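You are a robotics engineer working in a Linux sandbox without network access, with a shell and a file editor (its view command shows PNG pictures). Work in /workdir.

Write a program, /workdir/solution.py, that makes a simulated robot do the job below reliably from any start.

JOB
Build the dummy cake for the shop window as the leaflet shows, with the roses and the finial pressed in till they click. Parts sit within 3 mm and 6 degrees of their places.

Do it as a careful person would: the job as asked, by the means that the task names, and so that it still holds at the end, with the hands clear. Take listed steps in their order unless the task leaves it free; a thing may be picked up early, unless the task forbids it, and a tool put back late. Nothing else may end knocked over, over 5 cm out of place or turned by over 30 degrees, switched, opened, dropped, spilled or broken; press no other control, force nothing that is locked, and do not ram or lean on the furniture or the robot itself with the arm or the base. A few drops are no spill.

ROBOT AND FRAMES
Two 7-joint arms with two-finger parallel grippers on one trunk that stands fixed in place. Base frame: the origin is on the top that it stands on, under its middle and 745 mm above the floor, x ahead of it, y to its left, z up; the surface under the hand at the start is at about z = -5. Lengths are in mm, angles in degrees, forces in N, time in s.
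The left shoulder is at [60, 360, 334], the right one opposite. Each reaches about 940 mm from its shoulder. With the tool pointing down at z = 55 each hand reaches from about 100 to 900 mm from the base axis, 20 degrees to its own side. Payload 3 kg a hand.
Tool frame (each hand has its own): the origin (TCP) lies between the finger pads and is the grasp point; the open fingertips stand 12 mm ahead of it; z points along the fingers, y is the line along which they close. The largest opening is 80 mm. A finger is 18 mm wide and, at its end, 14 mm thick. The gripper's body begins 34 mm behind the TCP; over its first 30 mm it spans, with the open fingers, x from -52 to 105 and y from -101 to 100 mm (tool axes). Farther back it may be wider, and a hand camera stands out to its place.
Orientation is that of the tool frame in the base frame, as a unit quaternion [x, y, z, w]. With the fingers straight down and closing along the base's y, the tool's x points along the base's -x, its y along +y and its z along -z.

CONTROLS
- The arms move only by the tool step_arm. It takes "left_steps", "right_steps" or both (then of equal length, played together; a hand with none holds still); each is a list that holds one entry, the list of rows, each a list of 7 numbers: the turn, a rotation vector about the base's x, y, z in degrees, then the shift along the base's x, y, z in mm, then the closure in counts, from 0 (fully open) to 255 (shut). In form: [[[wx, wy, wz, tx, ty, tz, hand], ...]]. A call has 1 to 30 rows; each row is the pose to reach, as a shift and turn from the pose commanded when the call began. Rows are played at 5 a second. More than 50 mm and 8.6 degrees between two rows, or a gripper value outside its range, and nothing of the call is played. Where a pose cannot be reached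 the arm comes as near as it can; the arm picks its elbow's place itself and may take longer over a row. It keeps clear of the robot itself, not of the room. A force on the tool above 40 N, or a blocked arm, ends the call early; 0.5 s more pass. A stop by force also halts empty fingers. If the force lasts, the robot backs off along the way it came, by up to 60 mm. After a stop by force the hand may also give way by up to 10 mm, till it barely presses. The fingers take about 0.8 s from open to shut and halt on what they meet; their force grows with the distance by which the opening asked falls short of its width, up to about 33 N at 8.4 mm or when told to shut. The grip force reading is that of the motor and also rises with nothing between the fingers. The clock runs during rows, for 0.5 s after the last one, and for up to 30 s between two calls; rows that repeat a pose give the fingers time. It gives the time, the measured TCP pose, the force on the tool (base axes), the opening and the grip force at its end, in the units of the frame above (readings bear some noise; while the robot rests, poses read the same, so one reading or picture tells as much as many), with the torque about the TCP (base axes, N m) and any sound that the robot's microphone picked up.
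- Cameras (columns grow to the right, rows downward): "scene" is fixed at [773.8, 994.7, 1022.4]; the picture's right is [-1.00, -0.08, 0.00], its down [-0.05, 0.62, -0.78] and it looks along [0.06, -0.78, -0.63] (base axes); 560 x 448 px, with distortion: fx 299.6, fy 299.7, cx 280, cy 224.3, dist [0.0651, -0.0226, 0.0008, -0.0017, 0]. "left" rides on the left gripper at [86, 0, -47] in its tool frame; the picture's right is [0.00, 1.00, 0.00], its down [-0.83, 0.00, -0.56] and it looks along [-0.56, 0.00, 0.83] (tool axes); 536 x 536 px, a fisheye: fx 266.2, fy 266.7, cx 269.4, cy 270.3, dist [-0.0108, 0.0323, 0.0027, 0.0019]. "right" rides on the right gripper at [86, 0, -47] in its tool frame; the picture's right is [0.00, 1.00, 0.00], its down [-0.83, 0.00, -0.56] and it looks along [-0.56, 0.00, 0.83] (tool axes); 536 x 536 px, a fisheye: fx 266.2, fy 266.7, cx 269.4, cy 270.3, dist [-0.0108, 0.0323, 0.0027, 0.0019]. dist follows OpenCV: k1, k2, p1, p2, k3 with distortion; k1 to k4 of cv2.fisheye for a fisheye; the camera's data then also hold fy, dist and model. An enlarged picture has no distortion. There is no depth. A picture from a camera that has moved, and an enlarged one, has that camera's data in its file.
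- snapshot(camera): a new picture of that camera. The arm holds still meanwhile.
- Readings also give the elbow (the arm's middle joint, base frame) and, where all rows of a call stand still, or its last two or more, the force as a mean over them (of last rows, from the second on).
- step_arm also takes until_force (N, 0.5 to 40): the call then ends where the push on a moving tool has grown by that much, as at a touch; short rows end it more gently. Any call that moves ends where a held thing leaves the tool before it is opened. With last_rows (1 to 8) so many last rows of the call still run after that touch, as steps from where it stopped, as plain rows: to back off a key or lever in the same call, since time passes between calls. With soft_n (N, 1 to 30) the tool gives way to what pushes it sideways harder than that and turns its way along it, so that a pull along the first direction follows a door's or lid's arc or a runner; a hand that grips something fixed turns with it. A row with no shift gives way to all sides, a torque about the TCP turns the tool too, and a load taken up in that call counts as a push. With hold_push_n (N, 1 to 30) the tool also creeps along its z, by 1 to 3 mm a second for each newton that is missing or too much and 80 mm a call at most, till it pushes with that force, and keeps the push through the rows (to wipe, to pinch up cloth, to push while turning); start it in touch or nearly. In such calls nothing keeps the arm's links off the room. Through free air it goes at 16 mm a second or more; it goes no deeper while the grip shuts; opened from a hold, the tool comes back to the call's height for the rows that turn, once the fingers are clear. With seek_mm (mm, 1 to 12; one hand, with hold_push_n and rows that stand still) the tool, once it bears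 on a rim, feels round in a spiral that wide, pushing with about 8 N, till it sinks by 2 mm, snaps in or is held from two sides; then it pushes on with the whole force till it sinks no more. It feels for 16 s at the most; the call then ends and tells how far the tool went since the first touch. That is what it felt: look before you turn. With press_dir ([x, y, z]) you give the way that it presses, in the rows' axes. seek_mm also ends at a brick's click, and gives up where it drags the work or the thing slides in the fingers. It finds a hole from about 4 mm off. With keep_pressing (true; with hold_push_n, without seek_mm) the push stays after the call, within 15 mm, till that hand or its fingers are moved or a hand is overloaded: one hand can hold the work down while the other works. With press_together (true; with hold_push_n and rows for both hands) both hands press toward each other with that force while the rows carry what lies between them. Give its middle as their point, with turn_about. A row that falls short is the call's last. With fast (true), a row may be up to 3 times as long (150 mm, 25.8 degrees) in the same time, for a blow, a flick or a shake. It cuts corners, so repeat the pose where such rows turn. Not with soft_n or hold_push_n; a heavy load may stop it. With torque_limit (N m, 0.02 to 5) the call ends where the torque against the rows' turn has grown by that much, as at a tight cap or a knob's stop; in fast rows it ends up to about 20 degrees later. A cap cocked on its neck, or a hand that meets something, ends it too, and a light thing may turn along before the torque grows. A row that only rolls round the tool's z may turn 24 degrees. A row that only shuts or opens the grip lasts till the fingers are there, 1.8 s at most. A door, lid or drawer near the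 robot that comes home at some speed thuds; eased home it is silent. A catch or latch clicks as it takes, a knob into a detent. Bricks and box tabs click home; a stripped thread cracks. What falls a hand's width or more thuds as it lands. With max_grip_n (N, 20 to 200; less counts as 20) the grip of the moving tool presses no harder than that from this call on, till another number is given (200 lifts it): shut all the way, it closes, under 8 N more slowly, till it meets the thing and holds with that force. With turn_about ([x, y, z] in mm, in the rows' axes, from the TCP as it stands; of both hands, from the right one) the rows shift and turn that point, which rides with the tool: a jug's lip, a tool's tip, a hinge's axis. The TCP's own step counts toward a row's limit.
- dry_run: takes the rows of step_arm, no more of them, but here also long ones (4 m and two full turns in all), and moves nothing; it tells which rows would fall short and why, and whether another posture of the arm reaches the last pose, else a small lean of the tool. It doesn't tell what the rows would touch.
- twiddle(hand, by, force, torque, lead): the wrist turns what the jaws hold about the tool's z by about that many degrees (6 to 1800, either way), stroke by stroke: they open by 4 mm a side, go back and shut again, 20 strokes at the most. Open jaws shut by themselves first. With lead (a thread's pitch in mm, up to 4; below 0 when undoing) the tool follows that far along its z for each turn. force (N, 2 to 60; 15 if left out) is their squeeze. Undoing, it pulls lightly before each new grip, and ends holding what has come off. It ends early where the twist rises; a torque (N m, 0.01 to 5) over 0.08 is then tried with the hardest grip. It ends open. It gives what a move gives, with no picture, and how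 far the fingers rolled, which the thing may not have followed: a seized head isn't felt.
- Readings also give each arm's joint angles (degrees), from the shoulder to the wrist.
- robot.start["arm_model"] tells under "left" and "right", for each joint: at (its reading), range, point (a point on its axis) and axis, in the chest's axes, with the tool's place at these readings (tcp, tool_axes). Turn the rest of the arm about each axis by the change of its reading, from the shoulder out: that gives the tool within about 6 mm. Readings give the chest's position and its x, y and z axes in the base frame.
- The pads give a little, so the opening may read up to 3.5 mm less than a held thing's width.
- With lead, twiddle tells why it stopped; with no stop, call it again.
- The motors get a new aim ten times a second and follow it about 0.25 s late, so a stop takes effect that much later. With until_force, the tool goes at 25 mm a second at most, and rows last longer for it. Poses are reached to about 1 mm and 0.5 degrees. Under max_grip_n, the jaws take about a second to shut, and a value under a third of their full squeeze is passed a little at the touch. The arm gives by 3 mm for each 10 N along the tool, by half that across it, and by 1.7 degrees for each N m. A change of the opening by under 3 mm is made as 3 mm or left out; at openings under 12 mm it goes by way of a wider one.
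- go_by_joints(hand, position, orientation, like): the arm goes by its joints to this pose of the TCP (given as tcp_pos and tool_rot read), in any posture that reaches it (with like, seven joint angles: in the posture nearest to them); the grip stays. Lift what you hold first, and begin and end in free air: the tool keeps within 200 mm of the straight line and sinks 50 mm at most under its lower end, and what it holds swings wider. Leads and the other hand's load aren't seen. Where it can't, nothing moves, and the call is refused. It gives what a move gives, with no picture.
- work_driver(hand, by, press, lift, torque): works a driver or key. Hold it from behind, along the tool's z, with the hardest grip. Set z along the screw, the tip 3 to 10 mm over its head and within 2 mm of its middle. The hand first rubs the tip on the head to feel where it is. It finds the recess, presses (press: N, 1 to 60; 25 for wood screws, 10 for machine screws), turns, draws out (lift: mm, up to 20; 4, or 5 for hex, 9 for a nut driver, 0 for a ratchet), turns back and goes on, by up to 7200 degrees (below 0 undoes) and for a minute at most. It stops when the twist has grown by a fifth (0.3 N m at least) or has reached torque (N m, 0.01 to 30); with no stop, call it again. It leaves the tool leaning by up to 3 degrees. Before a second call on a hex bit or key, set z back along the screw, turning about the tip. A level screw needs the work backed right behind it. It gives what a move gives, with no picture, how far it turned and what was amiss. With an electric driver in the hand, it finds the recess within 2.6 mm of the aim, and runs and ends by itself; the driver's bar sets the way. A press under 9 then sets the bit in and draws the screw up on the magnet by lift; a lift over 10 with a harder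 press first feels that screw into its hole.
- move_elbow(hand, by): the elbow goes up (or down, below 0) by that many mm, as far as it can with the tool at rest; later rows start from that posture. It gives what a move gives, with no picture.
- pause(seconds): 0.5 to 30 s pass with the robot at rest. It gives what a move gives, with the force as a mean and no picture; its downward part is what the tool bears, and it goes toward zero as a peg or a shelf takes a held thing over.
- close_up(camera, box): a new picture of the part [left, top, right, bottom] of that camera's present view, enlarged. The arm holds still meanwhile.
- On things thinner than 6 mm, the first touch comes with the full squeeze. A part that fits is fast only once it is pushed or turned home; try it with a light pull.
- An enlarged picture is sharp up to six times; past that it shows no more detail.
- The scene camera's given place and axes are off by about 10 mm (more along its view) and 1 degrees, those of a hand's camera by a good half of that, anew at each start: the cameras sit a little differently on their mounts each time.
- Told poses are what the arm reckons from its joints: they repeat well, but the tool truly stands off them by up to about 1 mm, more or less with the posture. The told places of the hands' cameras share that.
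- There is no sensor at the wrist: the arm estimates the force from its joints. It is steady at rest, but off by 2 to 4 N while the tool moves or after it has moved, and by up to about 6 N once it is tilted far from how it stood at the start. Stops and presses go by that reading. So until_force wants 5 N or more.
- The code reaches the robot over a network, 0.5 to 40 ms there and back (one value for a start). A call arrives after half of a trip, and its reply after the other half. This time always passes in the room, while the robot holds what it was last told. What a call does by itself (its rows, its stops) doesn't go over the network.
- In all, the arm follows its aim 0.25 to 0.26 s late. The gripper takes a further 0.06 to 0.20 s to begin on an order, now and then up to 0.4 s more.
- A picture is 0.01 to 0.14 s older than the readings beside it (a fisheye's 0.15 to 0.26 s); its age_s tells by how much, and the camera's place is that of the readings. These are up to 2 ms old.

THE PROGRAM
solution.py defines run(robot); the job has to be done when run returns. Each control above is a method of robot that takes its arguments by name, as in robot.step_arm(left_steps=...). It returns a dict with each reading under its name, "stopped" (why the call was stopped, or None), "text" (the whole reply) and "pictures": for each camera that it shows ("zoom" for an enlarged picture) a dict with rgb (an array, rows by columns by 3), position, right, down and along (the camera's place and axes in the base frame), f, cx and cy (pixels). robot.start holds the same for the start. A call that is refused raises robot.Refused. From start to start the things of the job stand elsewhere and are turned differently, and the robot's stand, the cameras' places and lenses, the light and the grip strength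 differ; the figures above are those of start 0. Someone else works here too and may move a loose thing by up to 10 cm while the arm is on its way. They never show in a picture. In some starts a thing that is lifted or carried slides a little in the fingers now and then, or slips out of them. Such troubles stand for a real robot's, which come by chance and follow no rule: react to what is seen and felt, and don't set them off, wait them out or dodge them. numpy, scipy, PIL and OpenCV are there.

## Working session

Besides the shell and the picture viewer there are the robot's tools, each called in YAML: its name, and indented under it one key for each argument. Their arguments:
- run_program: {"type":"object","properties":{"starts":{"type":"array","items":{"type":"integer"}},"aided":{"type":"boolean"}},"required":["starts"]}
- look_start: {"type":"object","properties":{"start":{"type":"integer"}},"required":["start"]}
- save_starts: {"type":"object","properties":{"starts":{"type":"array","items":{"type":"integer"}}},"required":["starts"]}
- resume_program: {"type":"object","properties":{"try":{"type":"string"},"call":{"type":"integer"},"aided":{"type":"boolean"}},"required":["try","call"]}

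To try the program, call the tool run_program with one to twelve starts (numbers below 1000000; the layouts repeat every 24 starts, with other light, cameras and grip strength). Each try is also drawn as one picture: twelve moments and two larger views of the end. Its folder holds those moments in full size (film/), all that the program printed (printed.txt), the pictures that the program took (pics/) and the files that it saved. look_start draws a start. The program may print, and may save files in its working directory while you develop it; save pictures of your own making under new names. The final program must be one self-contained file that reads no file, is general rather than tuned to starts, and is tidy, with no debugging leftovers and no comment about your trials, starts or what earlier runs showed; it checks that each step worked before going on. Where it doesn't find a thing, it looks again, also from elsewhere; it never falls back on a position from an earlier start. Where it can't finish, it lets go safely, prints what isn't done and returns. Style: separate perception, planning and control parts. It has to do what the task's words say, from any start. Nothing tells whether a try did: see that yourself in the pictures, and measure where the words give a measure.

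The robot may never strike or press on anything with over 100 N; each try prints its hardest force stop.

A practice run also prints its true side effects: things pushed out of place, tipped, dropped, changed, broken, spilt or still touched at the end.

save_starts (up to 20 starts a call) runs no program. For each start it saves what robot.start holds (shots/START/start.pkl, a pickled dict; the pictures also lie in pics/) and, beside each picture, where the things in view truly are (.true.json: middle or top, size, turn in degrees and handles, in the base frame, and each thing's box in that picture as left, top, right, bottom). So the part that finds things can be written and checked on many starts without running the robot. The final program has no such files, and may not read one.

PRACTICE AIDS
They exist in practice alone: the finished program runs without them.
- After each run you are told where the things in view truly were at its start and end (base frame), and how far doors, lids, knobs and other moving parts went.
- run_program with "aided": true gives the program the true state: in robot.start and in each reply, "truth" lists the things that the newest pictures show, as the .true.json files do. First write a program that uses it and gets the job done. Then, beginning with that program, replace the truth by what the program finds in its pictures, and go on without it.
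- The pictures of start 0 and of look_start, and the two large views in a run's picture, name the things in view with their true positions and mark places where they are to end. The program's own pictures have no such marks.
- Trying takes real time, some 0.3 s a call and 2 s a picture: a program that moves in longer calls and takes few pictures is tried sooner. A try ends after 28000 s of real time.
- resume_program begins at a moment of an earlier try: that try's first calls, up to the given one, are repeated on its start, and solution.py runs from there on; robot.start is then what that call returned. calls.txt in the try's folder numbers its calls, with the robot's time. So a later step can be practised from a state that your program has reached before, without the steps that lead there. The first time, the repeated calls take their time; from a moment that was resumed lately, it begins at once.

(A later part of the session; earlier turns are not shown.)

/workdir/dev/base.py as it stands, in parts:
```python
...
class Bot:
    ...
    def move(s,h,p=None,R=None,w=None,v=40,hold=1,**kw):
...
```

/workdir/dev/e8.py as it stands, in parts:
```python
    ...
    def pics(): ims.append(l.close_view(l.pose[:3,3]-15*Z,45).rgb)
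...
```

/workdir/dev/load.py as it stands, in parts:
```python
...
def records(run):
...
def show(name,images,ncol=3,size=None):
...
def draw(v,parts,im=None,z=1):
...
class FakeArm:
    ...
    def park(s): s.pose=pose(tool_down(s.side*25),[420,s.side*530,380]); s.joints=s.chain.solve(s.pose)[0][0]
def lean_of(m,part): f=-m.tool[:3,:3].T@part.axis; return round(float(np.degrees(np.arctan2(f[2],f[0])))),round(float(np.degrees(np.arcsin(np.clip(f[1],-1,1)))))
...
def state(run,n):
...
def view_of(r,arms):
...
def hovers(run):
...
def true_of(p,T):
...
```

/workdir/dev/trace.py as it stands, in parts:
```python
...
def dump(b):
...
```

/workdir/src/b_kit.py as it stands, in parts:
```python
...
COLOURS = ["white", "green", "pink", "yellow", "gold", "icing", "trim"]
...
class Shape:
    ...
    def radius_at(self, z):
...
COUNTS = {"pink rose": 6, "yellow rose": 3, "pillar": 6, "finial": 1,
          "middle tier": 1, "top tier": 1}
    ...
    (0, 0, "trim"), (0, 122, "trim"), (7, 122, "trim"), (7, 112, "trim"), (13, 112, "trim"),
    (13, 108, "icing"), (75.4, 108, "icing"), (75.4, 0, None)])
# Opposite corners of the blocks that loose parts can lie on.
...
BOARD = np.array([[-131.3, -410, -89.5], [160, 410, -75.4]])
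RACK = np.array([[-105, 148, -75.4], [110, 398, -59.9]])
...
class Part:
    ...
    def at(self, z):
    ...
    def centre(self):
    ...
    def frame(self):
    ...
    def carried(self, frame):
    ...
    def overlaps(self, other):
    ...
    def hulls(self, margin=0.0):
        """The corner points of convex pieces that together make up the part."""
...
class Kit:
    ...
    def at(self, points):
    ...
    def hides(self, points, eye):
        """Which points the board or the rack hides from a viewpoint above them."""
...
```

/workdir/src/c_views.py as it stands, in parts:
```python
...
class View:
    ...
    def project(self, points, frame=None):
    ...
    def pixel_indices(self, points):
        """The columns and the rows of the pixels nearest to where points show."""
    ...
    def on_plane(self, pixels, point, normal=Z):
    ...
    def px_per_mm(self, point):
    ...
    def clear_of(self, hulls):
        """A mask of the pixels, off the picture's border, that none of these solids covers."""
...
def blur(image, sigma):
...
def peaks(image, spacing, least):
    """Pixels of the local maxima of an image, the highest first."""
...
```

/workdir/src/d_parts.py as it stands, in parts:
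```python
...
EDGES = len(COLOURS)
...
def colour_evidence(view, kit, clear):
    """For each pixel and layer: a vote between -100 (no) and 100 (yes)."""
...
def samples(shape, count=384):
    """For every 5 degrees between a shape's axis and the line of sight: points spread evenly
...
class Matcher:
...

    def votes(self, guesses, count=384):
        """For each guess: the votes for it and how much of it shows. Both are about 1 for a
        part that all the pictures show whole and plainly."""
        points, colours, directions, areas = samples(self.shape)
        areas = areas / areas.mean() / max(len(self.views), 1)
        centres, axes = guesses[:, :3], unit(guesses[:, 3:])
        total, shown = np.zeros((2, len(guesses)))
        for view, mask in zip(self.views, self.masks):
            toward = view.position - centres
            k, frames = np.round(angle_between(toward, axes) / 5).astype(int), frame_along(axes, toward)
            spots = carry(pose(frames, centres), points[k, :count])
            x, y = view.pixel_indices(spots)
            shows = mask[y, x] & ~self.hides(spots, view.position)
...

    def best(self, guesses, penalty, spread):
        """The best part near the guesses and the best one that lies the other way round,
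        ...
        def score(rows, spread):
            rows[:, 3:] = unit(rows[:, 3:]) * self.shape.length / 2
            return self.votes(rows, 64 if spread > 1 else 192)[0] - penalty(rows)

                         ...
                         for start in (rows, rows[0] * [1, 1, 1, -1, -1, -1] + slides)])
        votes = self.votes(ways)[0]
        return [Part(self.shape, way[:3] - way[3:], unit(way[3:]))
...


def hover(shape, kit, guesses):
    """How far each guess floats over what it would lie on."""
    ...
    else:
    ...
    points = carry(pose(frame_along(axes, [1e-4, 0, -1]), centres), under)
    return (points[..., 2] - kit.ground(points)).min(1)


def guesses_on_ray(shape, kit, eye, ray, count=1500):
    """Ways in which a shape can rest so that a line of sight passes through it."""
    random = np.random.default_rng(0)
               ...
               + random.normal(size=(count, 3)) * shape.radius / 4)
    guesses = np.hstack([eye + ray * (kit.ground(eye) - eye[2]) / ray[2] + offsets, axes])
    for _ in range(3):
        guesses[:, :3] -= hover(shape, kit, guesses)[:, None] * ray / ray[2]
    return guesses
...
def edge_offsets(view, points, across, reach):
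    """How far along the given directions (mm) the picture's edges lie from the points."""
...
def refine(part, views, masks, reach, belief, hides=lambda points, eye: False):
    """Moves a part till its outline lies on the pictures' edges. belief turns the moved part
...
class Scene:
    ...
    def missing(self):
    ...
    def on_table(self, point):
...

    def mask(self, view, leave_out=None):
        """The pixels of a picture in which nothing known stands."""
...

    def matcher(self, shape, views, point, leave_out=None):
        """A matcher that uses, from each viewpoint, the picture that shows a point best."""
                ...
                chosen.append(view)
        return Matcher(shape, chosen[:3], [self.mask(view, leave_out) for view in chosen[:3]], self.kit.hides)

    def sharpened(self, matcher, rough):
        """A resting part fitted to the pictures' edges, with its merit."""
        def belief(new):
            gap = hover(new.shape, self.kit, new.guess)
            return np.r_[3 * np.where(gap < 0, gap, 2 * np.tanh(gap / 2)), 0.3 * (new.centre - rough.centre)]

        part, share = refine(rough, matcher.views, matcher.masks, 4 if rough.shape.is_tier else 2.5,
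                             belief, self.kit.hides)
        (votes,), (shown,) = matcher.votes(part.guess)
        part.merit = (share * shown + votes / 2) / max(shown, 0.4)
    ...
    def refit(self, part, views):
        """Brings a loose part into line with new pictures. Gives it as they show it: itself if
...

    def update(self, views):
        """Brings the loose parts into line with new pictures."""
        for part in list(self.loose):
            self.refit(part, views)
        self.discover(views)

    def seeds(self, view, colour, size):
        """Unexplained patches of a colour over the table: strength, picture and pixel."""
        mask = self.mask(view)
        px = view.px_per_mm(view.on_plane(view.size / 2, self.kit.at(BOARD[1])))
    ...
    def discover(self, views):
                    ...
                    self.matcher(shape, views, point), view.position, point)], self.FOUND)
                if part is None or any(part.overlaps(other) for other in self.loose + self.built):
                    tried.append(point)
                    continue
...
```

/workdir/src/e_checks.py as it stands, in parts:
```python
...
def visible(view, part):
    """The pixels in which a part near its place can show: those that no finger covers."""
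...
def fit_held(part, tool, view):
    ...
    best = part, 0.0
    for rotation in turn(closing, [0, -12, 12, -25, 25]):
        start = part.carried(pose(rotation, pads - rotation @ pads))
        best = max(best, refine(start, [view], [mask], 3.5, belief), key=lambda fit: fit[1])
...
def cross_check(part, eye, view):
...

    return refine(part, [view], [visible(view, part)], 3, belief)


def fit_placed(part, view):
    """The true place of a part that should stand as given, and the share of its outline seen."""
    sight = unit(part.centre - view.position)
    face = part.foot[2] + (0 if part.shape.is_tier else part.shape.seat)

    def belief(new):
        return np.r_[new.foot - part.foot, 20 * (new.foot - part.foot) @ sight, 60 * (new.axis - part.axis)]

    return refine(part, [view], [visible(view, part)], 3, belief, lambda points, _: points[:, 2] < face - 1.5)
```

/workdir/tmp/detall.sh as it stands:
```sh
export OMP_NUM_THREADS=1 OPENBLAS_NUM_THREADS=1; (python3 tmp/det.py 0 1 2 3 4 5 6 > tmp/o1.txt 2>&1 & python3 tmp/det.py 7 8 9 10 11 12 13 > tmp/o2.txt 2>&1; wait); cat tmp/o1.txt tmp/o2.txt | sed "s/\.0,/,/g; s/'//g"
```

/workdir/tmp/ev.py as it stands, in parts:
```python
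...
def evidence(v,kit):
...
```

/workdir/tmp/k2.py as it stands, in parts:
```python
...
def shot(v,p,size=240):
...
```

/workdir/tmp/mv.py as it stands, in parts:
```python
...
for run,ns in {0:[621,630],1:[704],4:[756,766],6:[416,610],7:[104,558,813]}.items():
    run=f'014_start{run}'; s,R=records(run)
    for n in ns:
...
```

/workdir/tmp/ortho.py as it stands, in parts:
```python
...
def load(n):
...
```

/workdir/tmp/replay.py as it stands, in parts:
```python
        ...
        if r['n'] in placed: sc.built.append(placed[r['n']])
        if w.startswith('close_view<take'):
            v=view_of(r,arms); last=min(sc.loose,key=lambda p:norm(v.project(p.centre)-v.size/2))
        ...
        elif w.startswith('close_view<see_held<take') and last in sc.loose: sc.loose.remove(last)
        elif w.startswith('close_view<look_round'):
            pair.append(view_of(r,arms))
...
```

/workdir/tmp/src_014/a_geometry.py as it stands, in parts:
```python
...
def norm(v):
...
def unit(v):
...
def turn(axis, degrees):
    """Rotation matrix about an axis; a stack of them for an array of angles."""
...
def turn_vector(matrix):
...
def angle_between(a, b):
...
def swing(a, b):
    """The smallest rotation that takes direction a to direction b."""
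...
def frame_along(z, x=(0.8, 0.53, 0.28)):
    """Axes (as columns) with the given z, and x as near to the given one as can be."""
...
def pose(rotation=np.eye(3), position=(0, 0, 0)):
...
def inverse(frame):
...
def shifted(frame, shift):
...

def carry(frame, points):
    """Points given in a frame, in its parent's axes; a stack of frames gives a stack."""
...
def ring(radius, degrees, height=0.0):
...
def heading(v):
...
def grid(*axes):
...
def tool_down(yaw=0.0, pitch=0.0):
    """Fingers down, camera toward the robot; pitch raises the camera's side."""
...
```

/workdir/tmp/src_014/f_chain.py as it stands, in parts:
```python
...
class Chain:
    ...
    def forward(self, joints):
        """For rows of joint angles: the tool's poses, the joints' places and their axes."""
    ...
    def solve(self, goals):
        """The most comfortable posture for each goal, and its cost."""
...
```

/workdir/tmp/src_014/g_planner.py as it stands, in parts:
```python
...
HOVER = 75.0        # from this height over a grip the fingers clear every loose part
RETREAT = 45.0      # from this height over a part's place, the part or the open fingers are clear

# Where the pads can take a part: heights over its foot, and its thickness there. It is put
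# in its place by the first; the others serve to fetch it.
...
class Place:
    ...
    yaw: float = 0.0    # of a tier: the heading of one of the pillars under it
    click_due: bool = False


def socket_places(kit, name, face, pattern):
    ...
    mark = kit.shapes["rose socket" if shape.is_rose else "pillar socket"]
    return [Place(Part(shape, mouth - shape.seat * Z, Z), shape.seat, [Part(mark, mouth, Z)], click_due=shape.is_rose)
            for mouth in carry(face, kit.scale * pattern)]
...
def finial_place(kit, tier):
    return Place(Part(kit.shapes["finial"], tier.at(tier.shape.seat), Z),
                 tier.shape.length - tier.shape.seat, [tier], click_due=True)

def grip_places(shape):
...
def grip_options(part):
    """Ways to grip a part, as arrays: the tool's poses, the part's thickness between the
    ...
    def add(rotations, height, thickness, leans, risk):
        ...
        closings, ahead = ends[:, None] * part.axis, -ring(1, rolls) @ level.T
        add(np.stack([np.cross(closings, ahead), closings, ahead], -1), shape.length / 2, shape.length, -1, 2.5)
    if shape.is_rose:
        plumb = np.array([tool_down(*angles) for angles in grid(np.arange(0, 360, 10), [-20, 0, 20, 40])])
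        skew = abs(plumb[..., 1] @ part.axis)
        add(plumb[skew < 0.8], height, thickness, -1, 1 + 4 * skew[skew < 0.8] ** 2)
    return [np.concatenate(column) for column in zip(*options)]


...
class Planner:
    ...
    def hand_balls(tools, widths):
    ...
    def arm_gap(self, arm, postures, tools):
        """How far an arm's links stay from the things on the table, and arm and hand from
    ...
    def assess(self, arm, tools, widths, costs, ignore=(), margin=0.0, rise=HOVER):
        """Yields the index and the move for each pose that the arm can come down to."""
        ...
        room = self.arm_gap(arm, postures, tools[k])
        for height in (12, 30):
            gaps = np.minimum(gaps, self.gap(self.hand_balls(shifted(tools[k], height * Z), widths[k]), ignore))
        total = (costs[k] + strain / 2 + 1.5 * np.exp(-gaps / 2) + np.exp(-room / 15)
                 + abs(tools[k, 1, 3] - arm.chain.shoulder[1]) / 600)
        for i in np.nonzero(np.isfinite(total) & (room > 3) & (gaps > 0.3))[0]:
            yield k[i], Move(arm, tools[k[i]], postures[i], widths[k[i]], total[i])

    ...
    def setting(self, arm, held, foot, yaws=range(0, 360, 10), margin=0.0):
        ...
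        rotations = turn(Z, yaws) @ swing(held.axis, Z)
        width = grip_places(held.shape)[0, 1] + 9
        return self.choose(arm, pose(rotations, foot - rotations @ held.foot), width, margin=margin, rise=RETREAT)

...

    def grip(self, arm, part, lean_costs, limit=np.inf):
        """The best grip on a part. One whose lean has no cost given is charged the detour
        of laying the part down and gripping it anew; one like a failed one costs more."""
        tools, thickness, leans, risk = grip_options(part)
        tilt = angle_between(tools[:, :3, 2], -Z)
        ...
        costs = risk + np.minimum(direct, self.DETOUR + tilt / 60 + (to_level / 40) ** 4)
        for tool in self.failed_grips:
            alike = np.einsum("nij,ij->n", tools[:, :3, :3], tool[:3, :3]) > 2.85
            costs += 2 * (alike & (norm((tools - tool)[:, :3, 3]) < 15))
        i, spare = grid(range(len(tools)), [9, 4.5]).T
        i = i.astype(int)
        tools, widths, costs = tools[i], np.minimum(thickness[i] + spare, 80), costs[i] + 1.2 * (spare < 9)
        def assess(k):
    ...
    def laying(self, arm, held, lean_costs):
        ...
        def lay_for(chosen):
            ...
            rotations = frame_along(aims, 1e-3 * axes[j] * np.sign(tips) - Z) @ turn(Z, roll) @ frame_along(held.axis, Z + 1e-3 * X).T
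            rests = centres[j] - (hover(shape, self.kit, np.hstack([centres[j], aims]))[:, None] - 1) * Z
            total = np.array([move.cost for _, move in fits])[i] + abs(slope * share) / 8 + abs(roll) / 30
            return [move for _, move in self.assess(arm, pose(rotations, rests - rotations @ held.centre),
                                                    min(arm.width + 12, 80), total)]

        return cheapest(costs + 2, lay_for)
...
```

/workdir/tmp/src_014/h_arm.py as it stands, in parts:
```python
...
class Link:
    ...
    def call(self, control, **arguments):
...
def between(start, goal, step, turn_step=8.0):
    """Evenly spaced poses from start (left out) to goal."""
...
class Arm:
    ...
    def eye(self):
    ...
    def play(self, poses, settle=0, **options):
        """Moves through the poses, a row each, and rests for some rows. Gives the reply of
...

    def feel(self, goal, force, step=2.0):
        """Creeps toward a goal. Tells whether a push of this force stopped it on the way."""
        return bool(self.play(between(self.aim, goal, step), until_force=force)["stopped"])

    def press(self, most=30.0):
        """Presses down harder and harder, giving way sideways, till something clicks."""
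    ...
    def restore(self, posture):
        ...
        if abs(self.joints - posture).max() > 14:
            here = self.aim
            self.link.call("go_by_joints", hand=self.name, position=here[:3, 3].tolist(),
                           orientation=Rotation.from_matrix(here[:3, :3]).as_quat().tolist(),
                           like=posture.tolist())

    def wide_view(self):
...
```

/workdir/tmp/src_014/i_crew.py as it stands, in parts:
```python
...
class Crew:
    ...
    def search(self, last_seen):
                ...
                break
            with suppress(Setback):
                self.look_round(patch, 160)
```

View /workdir/tmp/a.png

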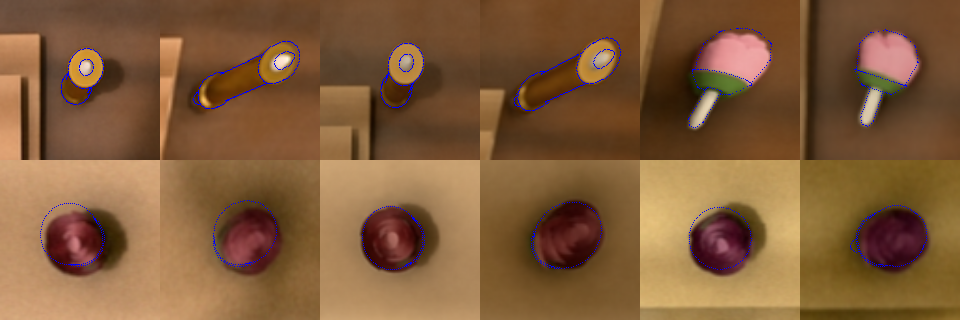

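```bash
cd /workdir && python3 - <<'EOF'
p='src/d_parts.py'; s=open(p).read()
s=s.replace('''        def belief(new):
            gap = hover(new.shape, self.kit, new.guess)
            return np.r_[3 * np.where(gap < 0, gap, 2 * np.tanh(gap / 2)), 0.3 * (new.centre - rough.centre)]
''','''        in_rack = rough.shape.is_rose and rough.axis[2] > 0.9

        def belief(new):
            gap = hover(new.shape, self.kit, new.guess)
            return np.r_[4 * gap / np.sqrt(1 + abs(gap) / 2), 0.3 * (new.centre - rough.centre),
                         60 * in_rack * new.axis[:2]]
''')
open(p,'w').write(s)
EOF
cat > tmp/conf.py <<'EOF'
exec(open('/workdir/tmp/k2.py').read().split("if __name__")[0])
out=[]
for run in sys.argv[2:]:
    for sc,p,v in hovers(run):
        neg=[]
        for a in (0,180):
            g=p.carried(pose(position=ring(2.5*p.shape.radius+8,a+v.n))); g.foot=g.foot-Z*hover(g.shape,sc.kit,g.guess)[0]
            L=list(sc.loose); sc.loose.append(g); f=sc.refit(g,[v]); sc.loose=L
            if f and f is not g: out.append(dict(run=run,n=v.n,name='ghost',merit=f.merit,im=shot(v,f,160),e=np.zeros(4),dt=0))
        t0=time.time(); f=sc.refit(p,[v]); dt=time.time()-t0; t=f and true_of(f,v.truth)
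        out.append(dict(run=run,n=v.n,name=p.shape.name,merit=f.merit if f else -1,e=np.r_[f.centre-t['centre'],angle_between(f.axis,Z)-t['tilt']] if t else np.full(4,np.nan),im=shot(v,f or p,160),dt=dt))
pickle.dump(out,open(f'/workdir/tmp/conf{sys.argv[1]}.pkl','wb'))
EOF
cat > tmp/conf2.py <<'EOF'
exec(open('/workdir/dev/load.py').read())
O=sum((pickle.load(open(f'/workdir/tmp/conf{k}.pkl','rb')) for k in'ab'),[])
for nm in COUNTS:
    o=[x for x in O if x['name']==nm]; e=np.array([x['e'] for x in o]+[[0]*4])
    print(nm,len(o),'merit',np.percentile([x['merit'] for x in o],[0,10,50]),'xy',np.nanpercentile(norm(e[:,:2]),[50,90,100]).round(1),'z',np.nanpercentile(e[:,2],[0,50,100]).round(1),'tilt',np.nanpercentile(abs(e[:,3]),[50,90,100]).round())
G=[x for x in O if x['name']=='ghost']; print('ghosts',len(G))
B=sorted([x for x in O if x['name']!='ghost' and not(x['run'][-1]=='4' and x['n']>760)],key=lambda x:x['merit']-.12*np.nan_to_num(norm(x['e'][:3])))[:7]+sorted(G,key=lambda x:-x['merit'])[:7]
print([(x['run'][-1],x['n'],round(float(x['merit']),2),round(float(norm(x['e'][:3])),1)) for x in B],np.mean([x['dt'] for x in O]))
show('a',[x['im'] for x in B],7,140)
EOF
export OMP_NUM_THREADS=1 OPENBLAS_NUM_THREADS=1; (python3 tmp/conf.py a 014_start0 014_start1 014_start2 014_start6 & python3 tmp/conf.py b 014_start4  014_start7; wait); python3 tmp/conf2.py;  bash tmp/detall.sh | grep -v "missing \[\] extra \[(..., [0-9.]*), (..., [0-9.]*)\]"
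```

```text
pink rose 68 merit [1.02 1.19 1.31] xy [0.7 1.2 1.9] z [-1.6 -0.4  0.4] tilt [1. 2. 4.]
yellow rose 36 merit [-1.    1.2   1.31] xy [0.8 1.6 3.3] z [-1.6 -0.3  0.9] tilt [1. 3. 7.]
pillar 55 merit [-1.    0.96  1.33] xy [0.9 1.5 2.6] z [-1.3 -0.3  1.9] tilt [  1.   1. 163.]
finial 8 merit [1.17 1.25 1.32] xy [0. 0. 0.] z [0. 0. 0.] tilt [0. 0. 0.]
middle tier 6 merit [1.27 1.28 1.29] xy [0.7 1.2 1.4] z [-1.5 -0.4  0. ] tilt [0. 0. 0.]
top tier 4 merit [1.26 1.27 1.28] xy [0.3 1.  1.1] z [-0.7  0.2  0.6] tilt [0. 0. 0.]
ghosts 20
[('6', 416, -1.0, nan), ('7', 813, -1.0, nan), ('2', 216, 0.0, 1.3), ('2', 321, 0.0, 0.8), ('2', 238, 0.0, 0.7), ('7', 558, 0.79, 3.4), ('0', 62, 1.04, 2.2), ('4', 832, 0.85, 0.0), ('7', 186, 0.84, 0.0), ('1', 540, 0.83, 0.0), ('1', 489, 0.81, 0.0), ('7', 701, 0.81, 0.0), ('6', 61, 0.79, 0.0), ('2', 344, 0.78, 0.0)] 0.21444939719843986
     pillar [331, 349, 24.0] [0.3, -0.1, 11.0] 0 180 1.17
     pillar [419, 57, 18.0] [-1.8, 0.4, -3.0] 50 5 1.18
```

View /workdir/tmp/a.png

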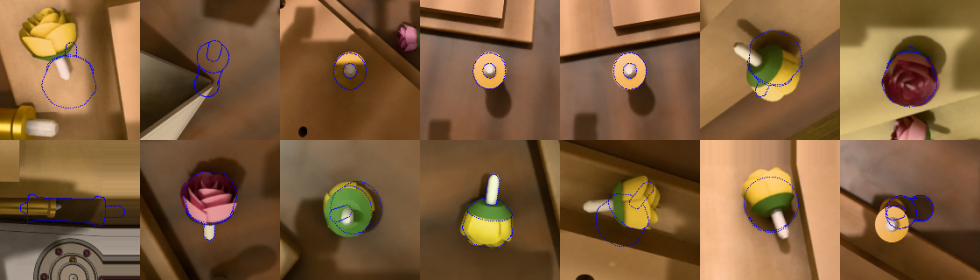

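```bash
cd /workdir && python3 - <<'EOF'
p='src/d_parts.py'; s=open(p).read()
a=s.index('    def votes(self, guesses'); b=s.index('    def best(self, guesses')
s=s[:a]+'''    def poll(self, guesses, count=384):
        """For each guess: the votes for it, weighted by how large it looks; the plain votes;
        and the share of it that shows. All are means over the pictures."""
        points, colours, directions, areas = samples(self.shape)
        centres, axes = guesses[:, :3], unit(guesses[:, 3:])
        totals = np.zeros((3, len(guesses)))
        for view, mask in zip(self.views, self.masks):
            toward = view.position - centres
            k, frames = np.round(angle_between(toward, axes) / 5).astype(int), frame_along(axes, toward)
            spots = carry(pose(frames, centres), points[k, :count])
            x, y = view.pixel_indices(spots)
            shows = mask[y, x] > self.hides(spots, view.position)
            roll = heading(view.project(centres + frames[..., 1]) - view.project(centres))
            layers = colours[k, :count]
            layers = layers + (layers == EDGES) * ((roll[:, None] - directions[k, :count] + 375).astype(int) // 30 % 6)
            votes = (view.evidence[y, x, layers] * shows).mean(1) / 100
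            totals += [votes * areas[k] / areas.mean(), votes, shows.mean(1)]
        return totals / max(len(self.views), 1)

'''+s[b:]
s=s.replace("self.votes(rows,","self.poll(rows,").replace("self.votes(ways)","self.poll(ways)")
a=s.index('        (votes,), (shown,) = matcher'); b=s.index('    def update(self, views)')
s=s[:a]+'''        _, votes, shown = matcher.poll(part.guess)[:, 0]
        part.merit = (share * shown + votes / 2) / max(shown, 0.4) - self.unrest(part.shape, part.guess)[0]
        return part

    def unrest(self, shape, guesses):
        """A penalty for guesses that float, sink in or could not stay as they are."""
        gap = hover(shape, self.kit, guesses)
        on_its_tip = (shape.name == "pillar") & (guesses[:, 5] < -0.9 * shape.length / 2)
        return 0.01 * np.where(gap < 0, -gap, np.minimum(gap, 3 + 0.3 * gap)) + 0.3 * on_its_tip

    def resting(self, matcher, guesses, spread=3.0):
        """The resting parts that fit best near the guesses."""
        roughs = matcher.best(guesses, lambda rows: self.unrest(matcher.shape, rows), spread)
        return [self.sharpened(matcher, rough) for rough in roughs]

    def on_ray(self, matcher, eye, point):
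        return self.resting(matcher, guesses_on_ray(matcher.shape, self.kit, eye, unit(point - eye)))

    def surest(self, fits, least, leave_out=None):
        """The fit of most merit among those that lie on the table and in no other part."""
        others = [part for part in self.loose + self.built if part is not leave_out]
        fits = [fit for fit in fits if fit.merit > least and self.on_table(fit.centre)
                and not any(map(fit.overlaps, others))]
        return max(fits, key=lambda fit: fit.merit, default=None)

    def refit(self, part, views):
        """Brings a loose part into line with new pictures. Gives it as they show it: itself if
        they do not show its place, None if it is gone."""
        matcher = self.matcher(part.shape, views, part.centre, leave_out=part)
        if matcher.poll(part.guess)[2, 0] * len(matcher.views) < 0.5:
            return part
        fits = [self.sharpened(matcher, part)]
        if not self.surest(fits, self.PLAIN, part):
            fits += self.resting(matcher, part.guess, spread=1.5)
        if not self.surest(fits, self.PLAIN, part):
            fits += [fit for fit in self.on_ray(matcher, matcher.views[0].position, part.centre) if fit.merit > 1]
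        new = self.surest(fits, self.STILL_THERE, part)
        self.loose.remove(part)
        self.loose += [new] if new else []
        return new

'''+s[b:]
s=s.replace('''                if part is None or any(part.overlaps(other) for other in self.loose + self.built):
''','''                if part is None:
''')
open(p,'w').write(s)
EOF
export OMP_NUM_THREADS=1 OPENBLAS_NUM_THREADS=1; (python3 tmp/conf.py a 014_start0 014_start1 014_start2 014_start6 & python3 tmp/conf.py b 014_start4  014_start7; wait); python3 tmp/conf2.py | tail -2;  bash tmp/detall.sh | grep -v "missing \[\] extra \[(..., [0-9.]*), (..., [0-9.]*)\]"; cat tmp/why.py
```

```text
ghosts 2
[('6', 416, -1.0, nan), ('7', 558, -1.0, nan), ('7', 813, -1.0, nan), ('6', 311, 0.0, 0.9), ('0', 62, 1.04, 2.2), ('4', 756, 1.01, 1.5), ('7', 62, 1.02, 1.5), ('6', 685, 0.74, 0.0), ('0', 383, 0.71, 0.0)] 0.22676426072360417
     pillar [419, 57, 18.0] [-1.8, 0.4, -3.0] 50 5 1.17
exec(open('/workdir/dev/load.py').read())
for i in range(14):
    sc,P,arms=planning(i); kit=sc.kit; L=sc.loose
    for part in L:
        sc.loose=[part]
        if part.shape.is_tier: continue
        best=min([m for m in [P.grip(a,part,{},0) for a in arms] if m],key=lambda m:m.cost,default=None)
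        if best and best.cost<5: continue
        tools,th,leans,risk=grip_options(part); g=P.gap(P.hand_balls(tools,th+4.5),[part]); k=g>.3; a=arms[0]
        q,c=a.chain.solve(tools[k][:3000]) if k.any() else (0,np.zeros(0)); ok=np.isfinite(c)
        print(i,part.shape.name,kit.local(part.centre).round(),part.centre.round(),part.axis@kit.frame[:3,:3],best and (round(best.cost,1),lean_of(best,part)),len(tools),'free',k.sum(),'ik',ok.sum(),'room',ok.any() and P.arm_gap(a,q[ok],tools[k][:3000][ok]).max().round())
print(arms[0].chain.low,arms[0].chain.high)
```

```bash
cd /workdir && cat > tmp/why2.py <<'EOF'
exec(open('/workdir/dev/load.py').read())
sc,P,arms=state(sys.argv[1],int(sys.argv[2])); kit=sc.kit
for a in arms: a.park()
print('leaflet',sc.leaflet.frame[:3,3],heading(sc.leaflet.stand[:3,0]).round(),sc.leaflet.half_width.round(),'kit',kit.centre,round(kit.yaw))
for part in sc.loose:
    if part.shape.name!=sys.argv[3]: continue
    tools,th,leans,risk=grip_options(part); g=P.gap(P.hand_balls(tools,th+4.5),[part]); k=g>.3
    print(part.shape.name,part.centre.round(),part.axis,'in stand',carry(inverse(sc.leaflet.stand),part.centre).round(),len(tools),'free',k.sum())
    for a in arms:
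        q,c=a.chain.solve(tools[k][:3000]) if k.any() else (0,np.zeros(0)); ok=np.isfinite(c)
        print('  ',a.name,'ik',ok.sum(),'room',ok.any() and P.arm_gap(a,q[ok],tools[k][:3000][ok]).max().round(), (lambda m:m and (m.cost,lean_of(m,part)))(P.grip(a,part,{})))
print(arms[0].chain.low,arms[0].chain.high)
EOF
python3 tmp/why2.py 014_start6 720 pillar; python3 - <<'EOF'
exec(open('/workdir/dev/load.py').read())
sc,P,arms=state('014_start6',720); s,R=records('014_start6'); V=[view_of(r,arms) for r in R[-2:]]
print([ (t['name'],t['centre'],t['tilt']) for t in V[0].truth if 'pillar' in t['name']])
sc2,P2,arms2=state('014_start2',570); print(arms2[0].held.axis,arms2[0].held.centre,arms2[0].pose[:3,2])
s,R=records('014_start2'); 
show('a',[draw(v,sc.loose) for v in V]+[R[-2]['pic']['rgb'],R[-1]['pic']['rgb']],4,280)
EOF
```

```text
leaflet [306.9  104.92  -5.58] -5.0 204.0 kit [496.56  19.39  77.92] 0
pillar [295. 346.   0.] [-0.58  0.82 -0.03] in stand [-31. 240.   6.] 7578 free 181
   left ik 23 room 12.0 None
   right ik 10 room -54.0 None
[-149.  -84. -149.   38. -149.  -18. -193.] [149.  84. 149. 165. 149. 164. 103.]
[('cake pillar', [524.0, 66.0, 98.0], 0), ('cake pillar', [295.0, 346.0, 0.0], 90), ('cake pillar', [464.0, 19.0, 197.0], 0), ('cake pillar', [513.0, 47.0, 197.0], 0), ('cake pillar', [443.0, 20.0, 98.0], 0), ('cake pillar', [523.0, -28.0, 98.0], 0)]
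[-0.88 -0.48  0.04] [5.72 2.91 1.79] [-0. -0. -1.]
```

View /workdir/tmp/a.png

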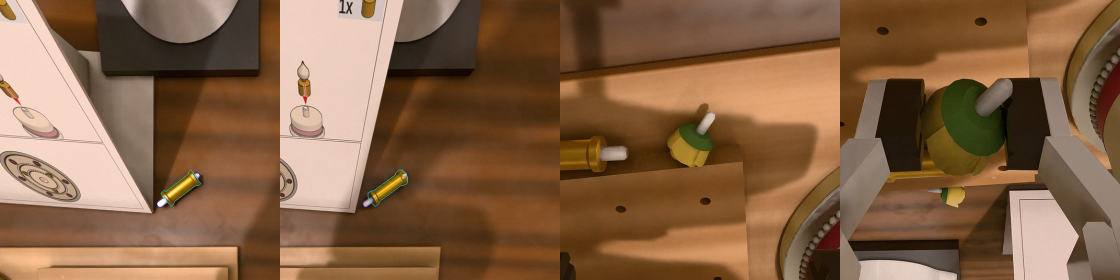

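```bash
cd /workdir && cat > tmp/edges.py <<'EOF'
exec(open('/workdir/dev/load.py').read())
for run in (0,1,2,4,6,7):
    D={}
    for sc,p,v in hovers(f'014_start{run}'): break
    n,_=pickle.load(open(f'/workdir/runs/014_start{run}/hover.pkl','rb')); arms=state(f'014_start{run}',n)[2]; kit=sc.kit
    for r in records(f'014_start{run}')[1]:
        if not r['who'].startswith(('close_view<take','close_view<look_round')): continue
        v=view_of(r,arms)
        for bn,B in (('B',BOARD),('R',RACK)):
            for ax in (0,1):
                for side in (0,1):
                    P=np.tile(B[1],(80,1)); P[:,ax]=B[side,ax]; P[:,1-ax]=np.linspace(max(B[0,1-ax],-131 if ax else 100),B[1,1-ax],80); P=kit.at(P)
                    out=kit.frame[:3,ax]*(2*side-1); P=P[v.shows(P,25)&((v.position-P)@out<0)]   # silhouette edges only
                    if len(P)>3:
                        o,s=edge_offsets(v,P,np.tile(out,(len(P),1)),4); D.setdefault(bn+'xy'[ax]+'-+'[side],[]).extend(o[s>.25])
    print(run,round(kit.scale,3),{k:round(float(np.median(x)),1) for k,x in sorted(D.items()) if len(x)>8})
EOF
python3 tmp/edges.py
```

```text
0 1.002 {'Bx+': 0.4, 'Bx-': -0.1, 'By+': 0.1, 'By-': -0.4, 'Rx+': 0.5, 'Rx-': 0.0, 'Ry+': -0.5, 'Ry-': 0.2}
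1 0.945 {'Bx+': 0.4, 'Bx-': -0.9, 'By+': 0.5, 'By-': 0.0, 'Rx+': 0.6, 'Rx-': -0.8, 'Ry+': -0.0, 'Ry-': -0.3}
2 0.974 {'Bx+': -0.1, 'Bx-': 0.5, 'By+': -0.0, 'By-': 0.1, 'Rx+': 0.2, 'Rx-': 0.5, 'Ry+': -0.3, 'Ry-': -0.0}
4 0.998 {'Bx+': -0.6, 'Bx-': 0.7, 'By+': 0.1, 'By-': -0.7, 'Rx+': -0.4, 'Rx-': 0.2, 'Ry+': -0.3, 'Ry-': -0.1}
6 0.983 {'Bx+': 0.6, 'Bx-': 0.2, 'By+': 0.2, 'By-': -0.1, 'Rx+': 0.5, 'Rx-': -0.2, 'Ry+': -0.1, 'Ry-': 0.0}
7 1.002 {'Bx+': 0.1, 'Bx-': 0.1, 'By+': 0.6, 'By-': 0.8, 'Rx+': 0.4, 'Rx-': 0.1, 'Ry+': 0.0, 'Ry-': -0.3}
```

```bash
cd /workdir && python3 - <<'EOF'
def edit(p,*pairs):
    s=open(p).read()
    for a,b in pairs:
        assert s.count(a)==1,(p,s.count(a),a[:60])
        s=s.replace(a,b)
    open(p,'w').write(s)
import inspect; open('tmp/ed.py','w').write('''def edit(p,*pairs):
    s=open(p).read()
    for a,b in pairs:
        assert s.count(a)==1,(p,s.count(a),a[:60])
        s=s.replace(a,b)
    open(p,'w').write(s)
def span(p,a,b,new):
    s=open(p).read(); i=s.index(a); j=s.index(b,i) if b else len(s); open(p,'w').write(s[:i]+new+s[j:])
''')
exec(open('tmp/ed.py').read())
# ---------------- planner
p='src/g_planner.py'
edit(p,
("RETREAT = 45.0      # from this height over a part's place, the part or the open fingers are clear\n",
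 "RETREAT = 45.0      # from this height over a part's place, the part or the open fingers are clear\nRELEASE = 24.0      # the fingers open by this much to let go, so that nothing clings to a pad\n"),
("    click_due: bool = False\n","    clicks: bool = False\n"),
("click_due=shape.is_rose","clicks=shape.is_rose"),("click_due=True","clicks=True"),
('''shape.length / 2, shape.length, -1, 2.5)
    if shape.is_rose:
        plumb = np.array([tool_down(*angles) for angles in grid(np.arange(0, 360, 10), [-20, 0, 20, 40])])
        skew = abs(plumb[..., 1] @ part.axis)
        add(plumb[skew < 0.8], height, thickness, -1, 1 + 4 * skew[skew < 0.8] ** 2)
''','''shape.length / 2, shape.length,
            -1, 1 + shape.length / 20)
        plumb = np.array([tool_down(*angles) for angles in grid(np.arange(0, 360, 10), [-40, -20, 0, 20, 40])])
        plumb = plumb[abs(plumb[..., 1] @ part.axis) < 0.8]
        skew, (height, thickness) = (plumb[..., 1] @ part.axis) ** 2, grip_places(shape)[1]
        add(plumb, height, thickness + 0.9 * skew * (shape.length - thickness), -1, shape.length / 30 + 4 * skew)
'''),
('''        for height in (12, 30):
            gaps = np.minimum(gaps, self.gap(self.hand_balls(shifted(tools[k], height * Z), widths[k]), ignore))
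        total = (costs[k] + strain / 2 + 1.5 * np.exp(-gaps / 2) + np.exp(-room / 15)
                 + abs(tools[k, 1, 3] - arm.chain.shoulder[1]) / 600)
        for i in np.nonzero(np.isfinite(total) & (room > 3) & (gaps > 0.3))[0]:
''','''        beside = np.min([self.gap(self.hand_balls(shifted(tools[k], height * Z), widths[k]), ignore)
                         for height in (4, 14, 30)], axis=0)
        total = (costs[k] + strain / 2 + np.exp(-gaps / 2) + 6 * np.exp(-beside / 1.3) + np.exp(-room / 15)
                 + abs(tools[k, 1, 3] - arm.chain.shoulder[1]) / 600)
        for i in np.nonzero(np.isfinite(total) & (room > 3) & (beside > 0.3))[0]:
'''),
("[0, 1] + 9\n","[0, 1] + RELEASE\n"),
('''    def grip(self, arm, part, lean_costs, limit=np.inf):
        """The best grip on a part. One whose lean has no cost given is charged the detour
        of laying the part down and gripping it anew; one like a failed one costs more."""
''','''    def grip(self, arm, part, lean_costs, limit=np.inf, like=None):
        """The best grip on a part. One whose lean has no cost given is charged the detour
        of laying the part down and gripping it anew. One that is like a failed grip, or
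        unlike a given one, costs more."""
'''),
('''        for tool in self.failed_grips:
            alike = np.einsum("nij,ij->n", tools[:, :3, :3], tool[:3, :3]) > 2.85
            costs += 2 * (alike & (norm((tools - tool)[:, :3, 3]) < 15))
''','''        for tool in self.failed_grips:
            costs += 2 * (unlikeness(tools, tool) < 25)
        if like is not None:
            costs += np.minimum(unlikeness(tools, like) / 20, 2)
'''),
('''            total = np.array([move.cost for _, move in fits])[i] + abs(slope * share) / 8 + abs(roll) / 30
            return [move for _, move in self.assess(arm, pose(rotations, rests - rotations @ held.centre),
                                                    min(arm.width + 12, 80), total)]
''','''            tools, width = pose(rotations, rests - rotations @ held.centre), min(arm.width + RELEASE, 80)
            hand = self.hand_balls(tools, width)
            falls = np.maximum(spots[k[j], 2] + 1 - (hand[..., 2] - hand[..., 3]).min(1), 0)
            total = np.array([move.cost for _, move in fits])[i] + abs(slope * share) / 8 + abs(roll) / 30 + falls
            return [move for _, move in self.assess(arm, shifted(tools, falls[:, None] * Z), width, total)]
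'''))
edit('src/a_geometry.py',('''def carry(frame, points):''','''def unlikeness(a, b):
    """How far poses lie apart, counting a degree as a millimetre."""
    return np.hypot(norm(turn_vector(a[..., :3, :3] @ b[:3, :3].T)), norm((a - b)[..., :3, 3]))


def carry(frame, points):'''))
# ---------------- parts on the cake
edit('src/b_kit.py',('(75.4, 108, "icing"), (75.4, 0, None)])','(75.4, 108, "icing"), (75.4, 0, None)], sink=75.4)'))
p='src/d_parts.py'
edit(p,
('''def hover(shape, kit, guesses):''','''def hover(shape, ground, guesses):'''),
("(points[..., 2] - kit.ground(points)).min(1)","(points[..., 2] - ground(points)).min(1)"),
('''def guesses_on_ray(shape, kit, eye, ray, count=1500):
    """Ways in which a shape can rest so that a line of sight passes through it."""''','''def guesses_on_ray(shape, ground, point, ray, count=1500):
    """Ways in which a shape can rest near a point so that a line of sight passes through it."""'''),
("eye + ray * (kit.ground(eye) - eye[2]) / ray[2] + offsets","point + offsets"),
("hover(shape, kit, guesses)[:, None]","hover(shape, ground, guesses)[:, None]"),
("hover(new.shape, self.kit, new.guess)","hover(new.shape, self.ground, new.guess)"),
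("hover(shape, self.kit, guesses)","hover(shape, self.ground, guesses)"),
("guesses_on_ray(matcher.shape, self.kit, eye, unit(point - eye))","guesses_on_ray(matcher.shape, self.ground, point, unit(point - eye))"),
("[self.mask(view, leave_out) for view in chosen[:3]]","[self.mask(view, point[2], leave_out) for view in chosen[:3]]"))
span(p,'    def mask(self, view','    def matcher(self','''    def faces(self):
        """The middle and the radius of the top face of each tier of the cake so far."""
        return [(tier.at(tier.shape.seat), tier.shape.radius_at(tier.shape.seat - 2))
                for tier in [self.kit.bottom_tier] + self.built if tier.shape.is_tier]

    def ground(self, points):
        """The height of what a part at each point would lie on."""
        heights = self.kit.ground(points)
        for middle, radius in self.faces():
            on_it = (norm((points - middle)[..., :2]) < radius) & (points[..., 2] > middle[2] - 15)
            heights = np.where(on_it, middle[2], heights)
        return heights

    def mask(self, view, level, leave_out=None):
        """The pixels of a picture in which nothing known stands, but for tiers under this level."""
        known = [self.kit.bottom_tier] + [p for p in self.loose + self.built
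                                          if view.shows(p.centre, -p.shape.length * view.px_per_mm(p.centre) - 200)]
        fixed = [*view.blinds, self.leaflet.corners]
        if view.evidence is None:
            view.evidence = colour_evidence(view, self.kit, view.clear_of(fixed + [h for p in known for h in p.hulls()]))
        return view.clear_of(fixed + [hull for p in known if p is not leave_out for hull in p.hulls(0.5)
                                      if not (p.shape.is_tier and max(hull[0, 2], hull[-1, 2], self.kit.centre[2]) < level)])

''')
edit(p,('''            self.refit(part, views)
        self.discover(views)
''','''            self.refit(part, views)
        self.discover(views, self.kit.at(RACK[1]) - 5 * Z)
        for middle, radius in self.faces():
            if self.missing():
                self.discover(views, middle + 10 * Z, radius)
'''))
span(p,'    def seeds(self, view',None,'''    def seeds(self, view, colour, size, middle, radius):
        """Unexplained patches of a colour within a level disc: strength, picture and place."""
        px = view.px_per_mm(view.on_plane(view.size / 2, middle))
        votes = np.where(self.mask(view, middle[2]), view.evidence[..., COLOURS.index(colour)], -100)
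        patches = blur(votes.astype(np.float32), size * px)
        for pixel in peaks(patches, min(2 * size * px, 12), 0.0)[:30]:
            point = view.on_plane(pixel, middle)
            if self.on_table(point) and norm(point - middle) < radius:
                yield patches[int(pixel[1]), int(pixel[0])] * px, view, point

    def discover(self, views, middle, radius=np.inf):
        """Adds the unknown parts that the pictures show at the level of a point: on the table,
        or within a radius on the cake."""
        roses, golden = ["pink rose", "yellow rose"], ["yellow rose", "pillar", "finial"]
        cues = [("pink", 3, roses[:1]), ("green", 2, roses), ("yellow", 3, golden)]
        if np.isinf(radius):
            cues = [("icing", 16, ["middle tier", "top tier"]), *cues[:2], ("gold", 3, golden), ("white", 1.5, golden)]
        for colour, size, names in cues:
            tried, shapes = [], [self.kit.shapes[name] for name in names]
            seeds = [seed for view in views for seed in self.seeds(view, colour, size, middle, radius)]
            for _, view, point in sorted(seeds, key=lambda seed: -seed[0]):
                if (len(tried) > 10 or any(norm(point - p) < 6 + 2 * size for p in tried)
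                        or not self.mask(view, point[2]).T[tuple(view.pixel_indices(point))]):
                    continue
                matchers = [self.matcher(shape, views, point) for shape in shapes]
                part = self.surest([fit for m in matchers for fit in self.on_ray(m, view.position, point)], self.FOUND)
                if part is None:
                    tried.append(point)
                    continue
                self.loose.append(part)
                for view in views:
                    if part.shape.is_tier and view.shows(part.centre, -100):
                        view.evidence = None


''')
edit('src/g_planner.py',("hover(shape, self.kit, np","hover(shape, self.kit.ground, np"))
# ---------------- checks
edit('src/e_checks.py',
("    for rotation in turn(closing, [0, -12, 12, -25, 25]):\n","    squared = swing(part.axis, part.axis - 0.99 * closing * (closing @ part.axis))\n    for rotation in [*turn(closing, [0, -12, 12, -25, 25]), squared]:\n"),
("    return refine(part, [view], [visible(view, part)], 3, belief)\n","    return refine(part, [view], [visible(view, part)], 3, belief)[0]\n"))
span('src/e_checks.py','def fit_placed',None,'''def fit_placed(part, view):
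    """The true place of a part that should stand as given, and the share of its outline seen."""
    sight = unit(part.centre - view.position)
    face = part.foot[2] + (0 if part.shape.is_tier else part.shape.seat)

    def fit(start):
        def belief(new):
            return np.r_[new.foot - start.foot, 20 * (new.foot - start.foot) @ sight, 60 * (new.axis - start.axis)]

        return refine(start, [view], [visible(view, part)], 3, belief, lambda points, _: points[:, 2] < face - 1.5)

    return max((fit(part.carried(pose(position=proud * Z))) for proud in (0, 4, 8)), key=lambda fit: fit[1])


''')
# ---------------- arm
edit('src/h_arm.py',
('''    def feel(self, goal, force, step=2.0):
        """Creeps toward a goal. Tells whether a push of this force stopped it on the way."""
        return bool(self.play(between(self.aim, goal, step), until_force=force)["stopped"])
''','''    def feel(self, goal, force, within, step=1.5):
        """Creeps down toward a goal till a push of this force stops it, and tells by how much it
        fell short. A stop that is not within the given distance of the goal is tested once more."""
        for _ in range(2):
            self.play(between(self.aim, goal, step), until_force=force)
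            short = (self.pose - goal)[2, 3]
            if short < within:
                break
        return short
'''),
('''            here = self.aim
            self.link.call("go_by_joints", hand=self.name, position=here[:3, 3].tolist(),
                           orientation=Rotation.from_matrix(here[:3, :3]).as_quat().tolist(),
                           like=posture.tolist())
''','''            with suppress(Setback):
                self.link.call("go_by_joints", hand=self.name, position=self.aim[:3, 3].tolist(),
                               orientation=Rotation.from_matrix(self.aim[:3, :3]).as_quat().tolist(),
                               like=posture.tolist())
'''),("def press(self, most=30.0):","def press(self, most):"))
EOF
grep -h "go_by_joints REFUSED" runs/014_start*/trace.txt | cut -c1-250 | head -2; for r in 0 1 2 4 6 7; do grep -c " restore<" runs/014_start$r/trace.txt; done | tr '\n' ' '; grep -h -B1 -E " restore<|go_by_joints REF" runs/014_start[17]/trace.txt | sed 's/F \[[^]]*\]//; s/<complete<insist//' | cut -c1-130 | head -24
```

```text
101 go_by_joints REFUSED it found no way there; nothing moved
264 go_by_joints REFUSED it found no way there; nothing moved
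61 74 52 82 51 86 3 2.9 l sweep<fly<park<tidy_up<insist  [419.5, 530.0, 379.6]  w 80.0 q [-10, -29, -14, 140, -7, 69, 6] 
4 4.0 l restore<fly<park<tidy_up<insist  [419.8, 529.9, 380.0]  w 80.0 q [-25, -28, 0, 140, 0, 68, 0] 
5 6.5 r sweep<fly<park<tidy_up<insist  [419.7, -529.8, 380.0]  w 80.0 q [-11, -29, -13, 140, -7, 69, 6] 
6 7.7 r restore<fly<park<tidy_up<insist  [419.9, -529.8, 379.9]  w 80.0 q [-25, -28, 0, 140, 0, 69, 0] 
7 10.8 r sweep<fly<set_up<insist  [600.0, -139.7, 379.9]  w 80.0 q [1, 18, 22, 86, 1, 95, 23] 
8 12.2 r restore<fly<set_up<insist  [599.7, -139.7, 380.2]  w 80.0 q [19, 17, 0, 86, 7, 96, 19] 
--
26 23.0 r sweep<fly<set_up<insist  [436.6, -42.6, 279.4]  w 80.0 q [31, -10, 14, 141, -31, 42, 33] 
27 24.0 r restore<fly<set_up<insist  [436.6, -42.6, 279.4]  w 80.0 q [42, -9, 3, 141, -34, 43, 35] 
--
35 40.8 l sweep<fly<set_up<insist  [576.9, 277.4, 333.2]  w 80.0 q [-8, 7, 16, 107, 1, 84, 10] 
36 42.0 l restore<fly<set_up<insist  [576.7, 277.0, 333.3]  w 80.0 q [3, 7, 6, 108, 2, 84, 10] 
--
52 49.9 l sweep<fly<set_up<insist  [430.5, -91.8, 280.3]  w 80.0 q [40, 6, 15, 123, -34, 45, 32] 
53 50.9 l restore<fly<set_up<insist  [429.9, -91.6, 280.4]  w 80.0 q [50, 5, 5, 123, -33, 45, 32] 
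--
57 57.9 l sweep<fly<set_up<insist  [518.7, -74.4, 300.8]  w 80.0 q [22, 17, 24, 102, -8, 62, -150] 
58 59.3 l restore<fly<set_up<insist  [518.7, -75.3, 300.1]  w 80.0 q [45, 16, -2, 102, 1, 62, -155] 
--
61 67.0 l sweep<fly<park<set_up<insist  [420.0, 530.2, 379.7]  w 80.0 q [-1, -30, -21, 140, -11, 69, 9] 
62 68.4 l restore<fly<park<set_up<insist  [420.0, 529.6, 379.7]  w 80.0 q [-25, -28, 0, 140, 0, 68, 0] 
--
71 103.9 l sweep<go<put  [590.5, -25.8, 144.1]  w 20.0 q [-7, 39, 40, 109, 24, 37, -100] 
72 105.7 l restore<go<put  [590.8, -26.1, 144.3]  w 20.0 q [27, 32, 2, 106, 52, 48, -116] 
```

```bash
cd /workdir && cat > tmp/dev_restore.py <<'EOF'
exec(open('/workdir/dev/load.py').read())
import re
out=[]
for run in glob.glob(f'runs/{sys.argv[1]}_start*'):
    start=pickle.load(open(run+'/pics.pkl','rb')); A={n[0]:FakeArm(start,n) for n in('left','right')}; last={}; t0=0
    for l in open(run+'/trace.txt'):
        m=re.match(r'(\d+) ([\d.]+) (.) (\S+).* q (\[[^]]*\])',l)
        if not m: continue
        q=np.array(eval(m[5]),float)
        if m[4].startswith('restore'):
            T=A[m[3]].chain.forward(np.linspace(last[m[3]],q,3))[0][:,:3,3]; d=T[1]-(T[0]+T[2])/2
            out.append((abs(q-last[m[3]]).max(),norm(d),d[2],float(m[2])-t0,int(run.split('start')[1]),int(m[1])))
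        last[m[3]]=q; t0=float(m[2])
out=np.array(out); print(len(out),np.percentile(out[:,1],[50,90,99])); print(out[np.argsort(-out[:,1])[:8]].round(1))
EOF
python3 tmp/dev_restore.py 014
```

```text
406 [ 2.98 11.42 38.88]
[[ 63.   61.6 -54.8   3.    4.  196. ]
 [ 57.   59.  -49.9   2.6   4.   69. ]
 [ 51.   56.9 -51.8   2.2   7.  140. ]
 [ 56.   47.2 -41.1   2.3   6.   93. ]
 [ 52.   39.  -33.    2.2   4.  143. ]
 [ 49.   35.9 -33.8   2.2   7.  574. ]
 [ 49.   35.4 -32.2   2.1   0.   97. ]
 [ 46.   35.2 -30.6   2.1   7.  119. ]]
```

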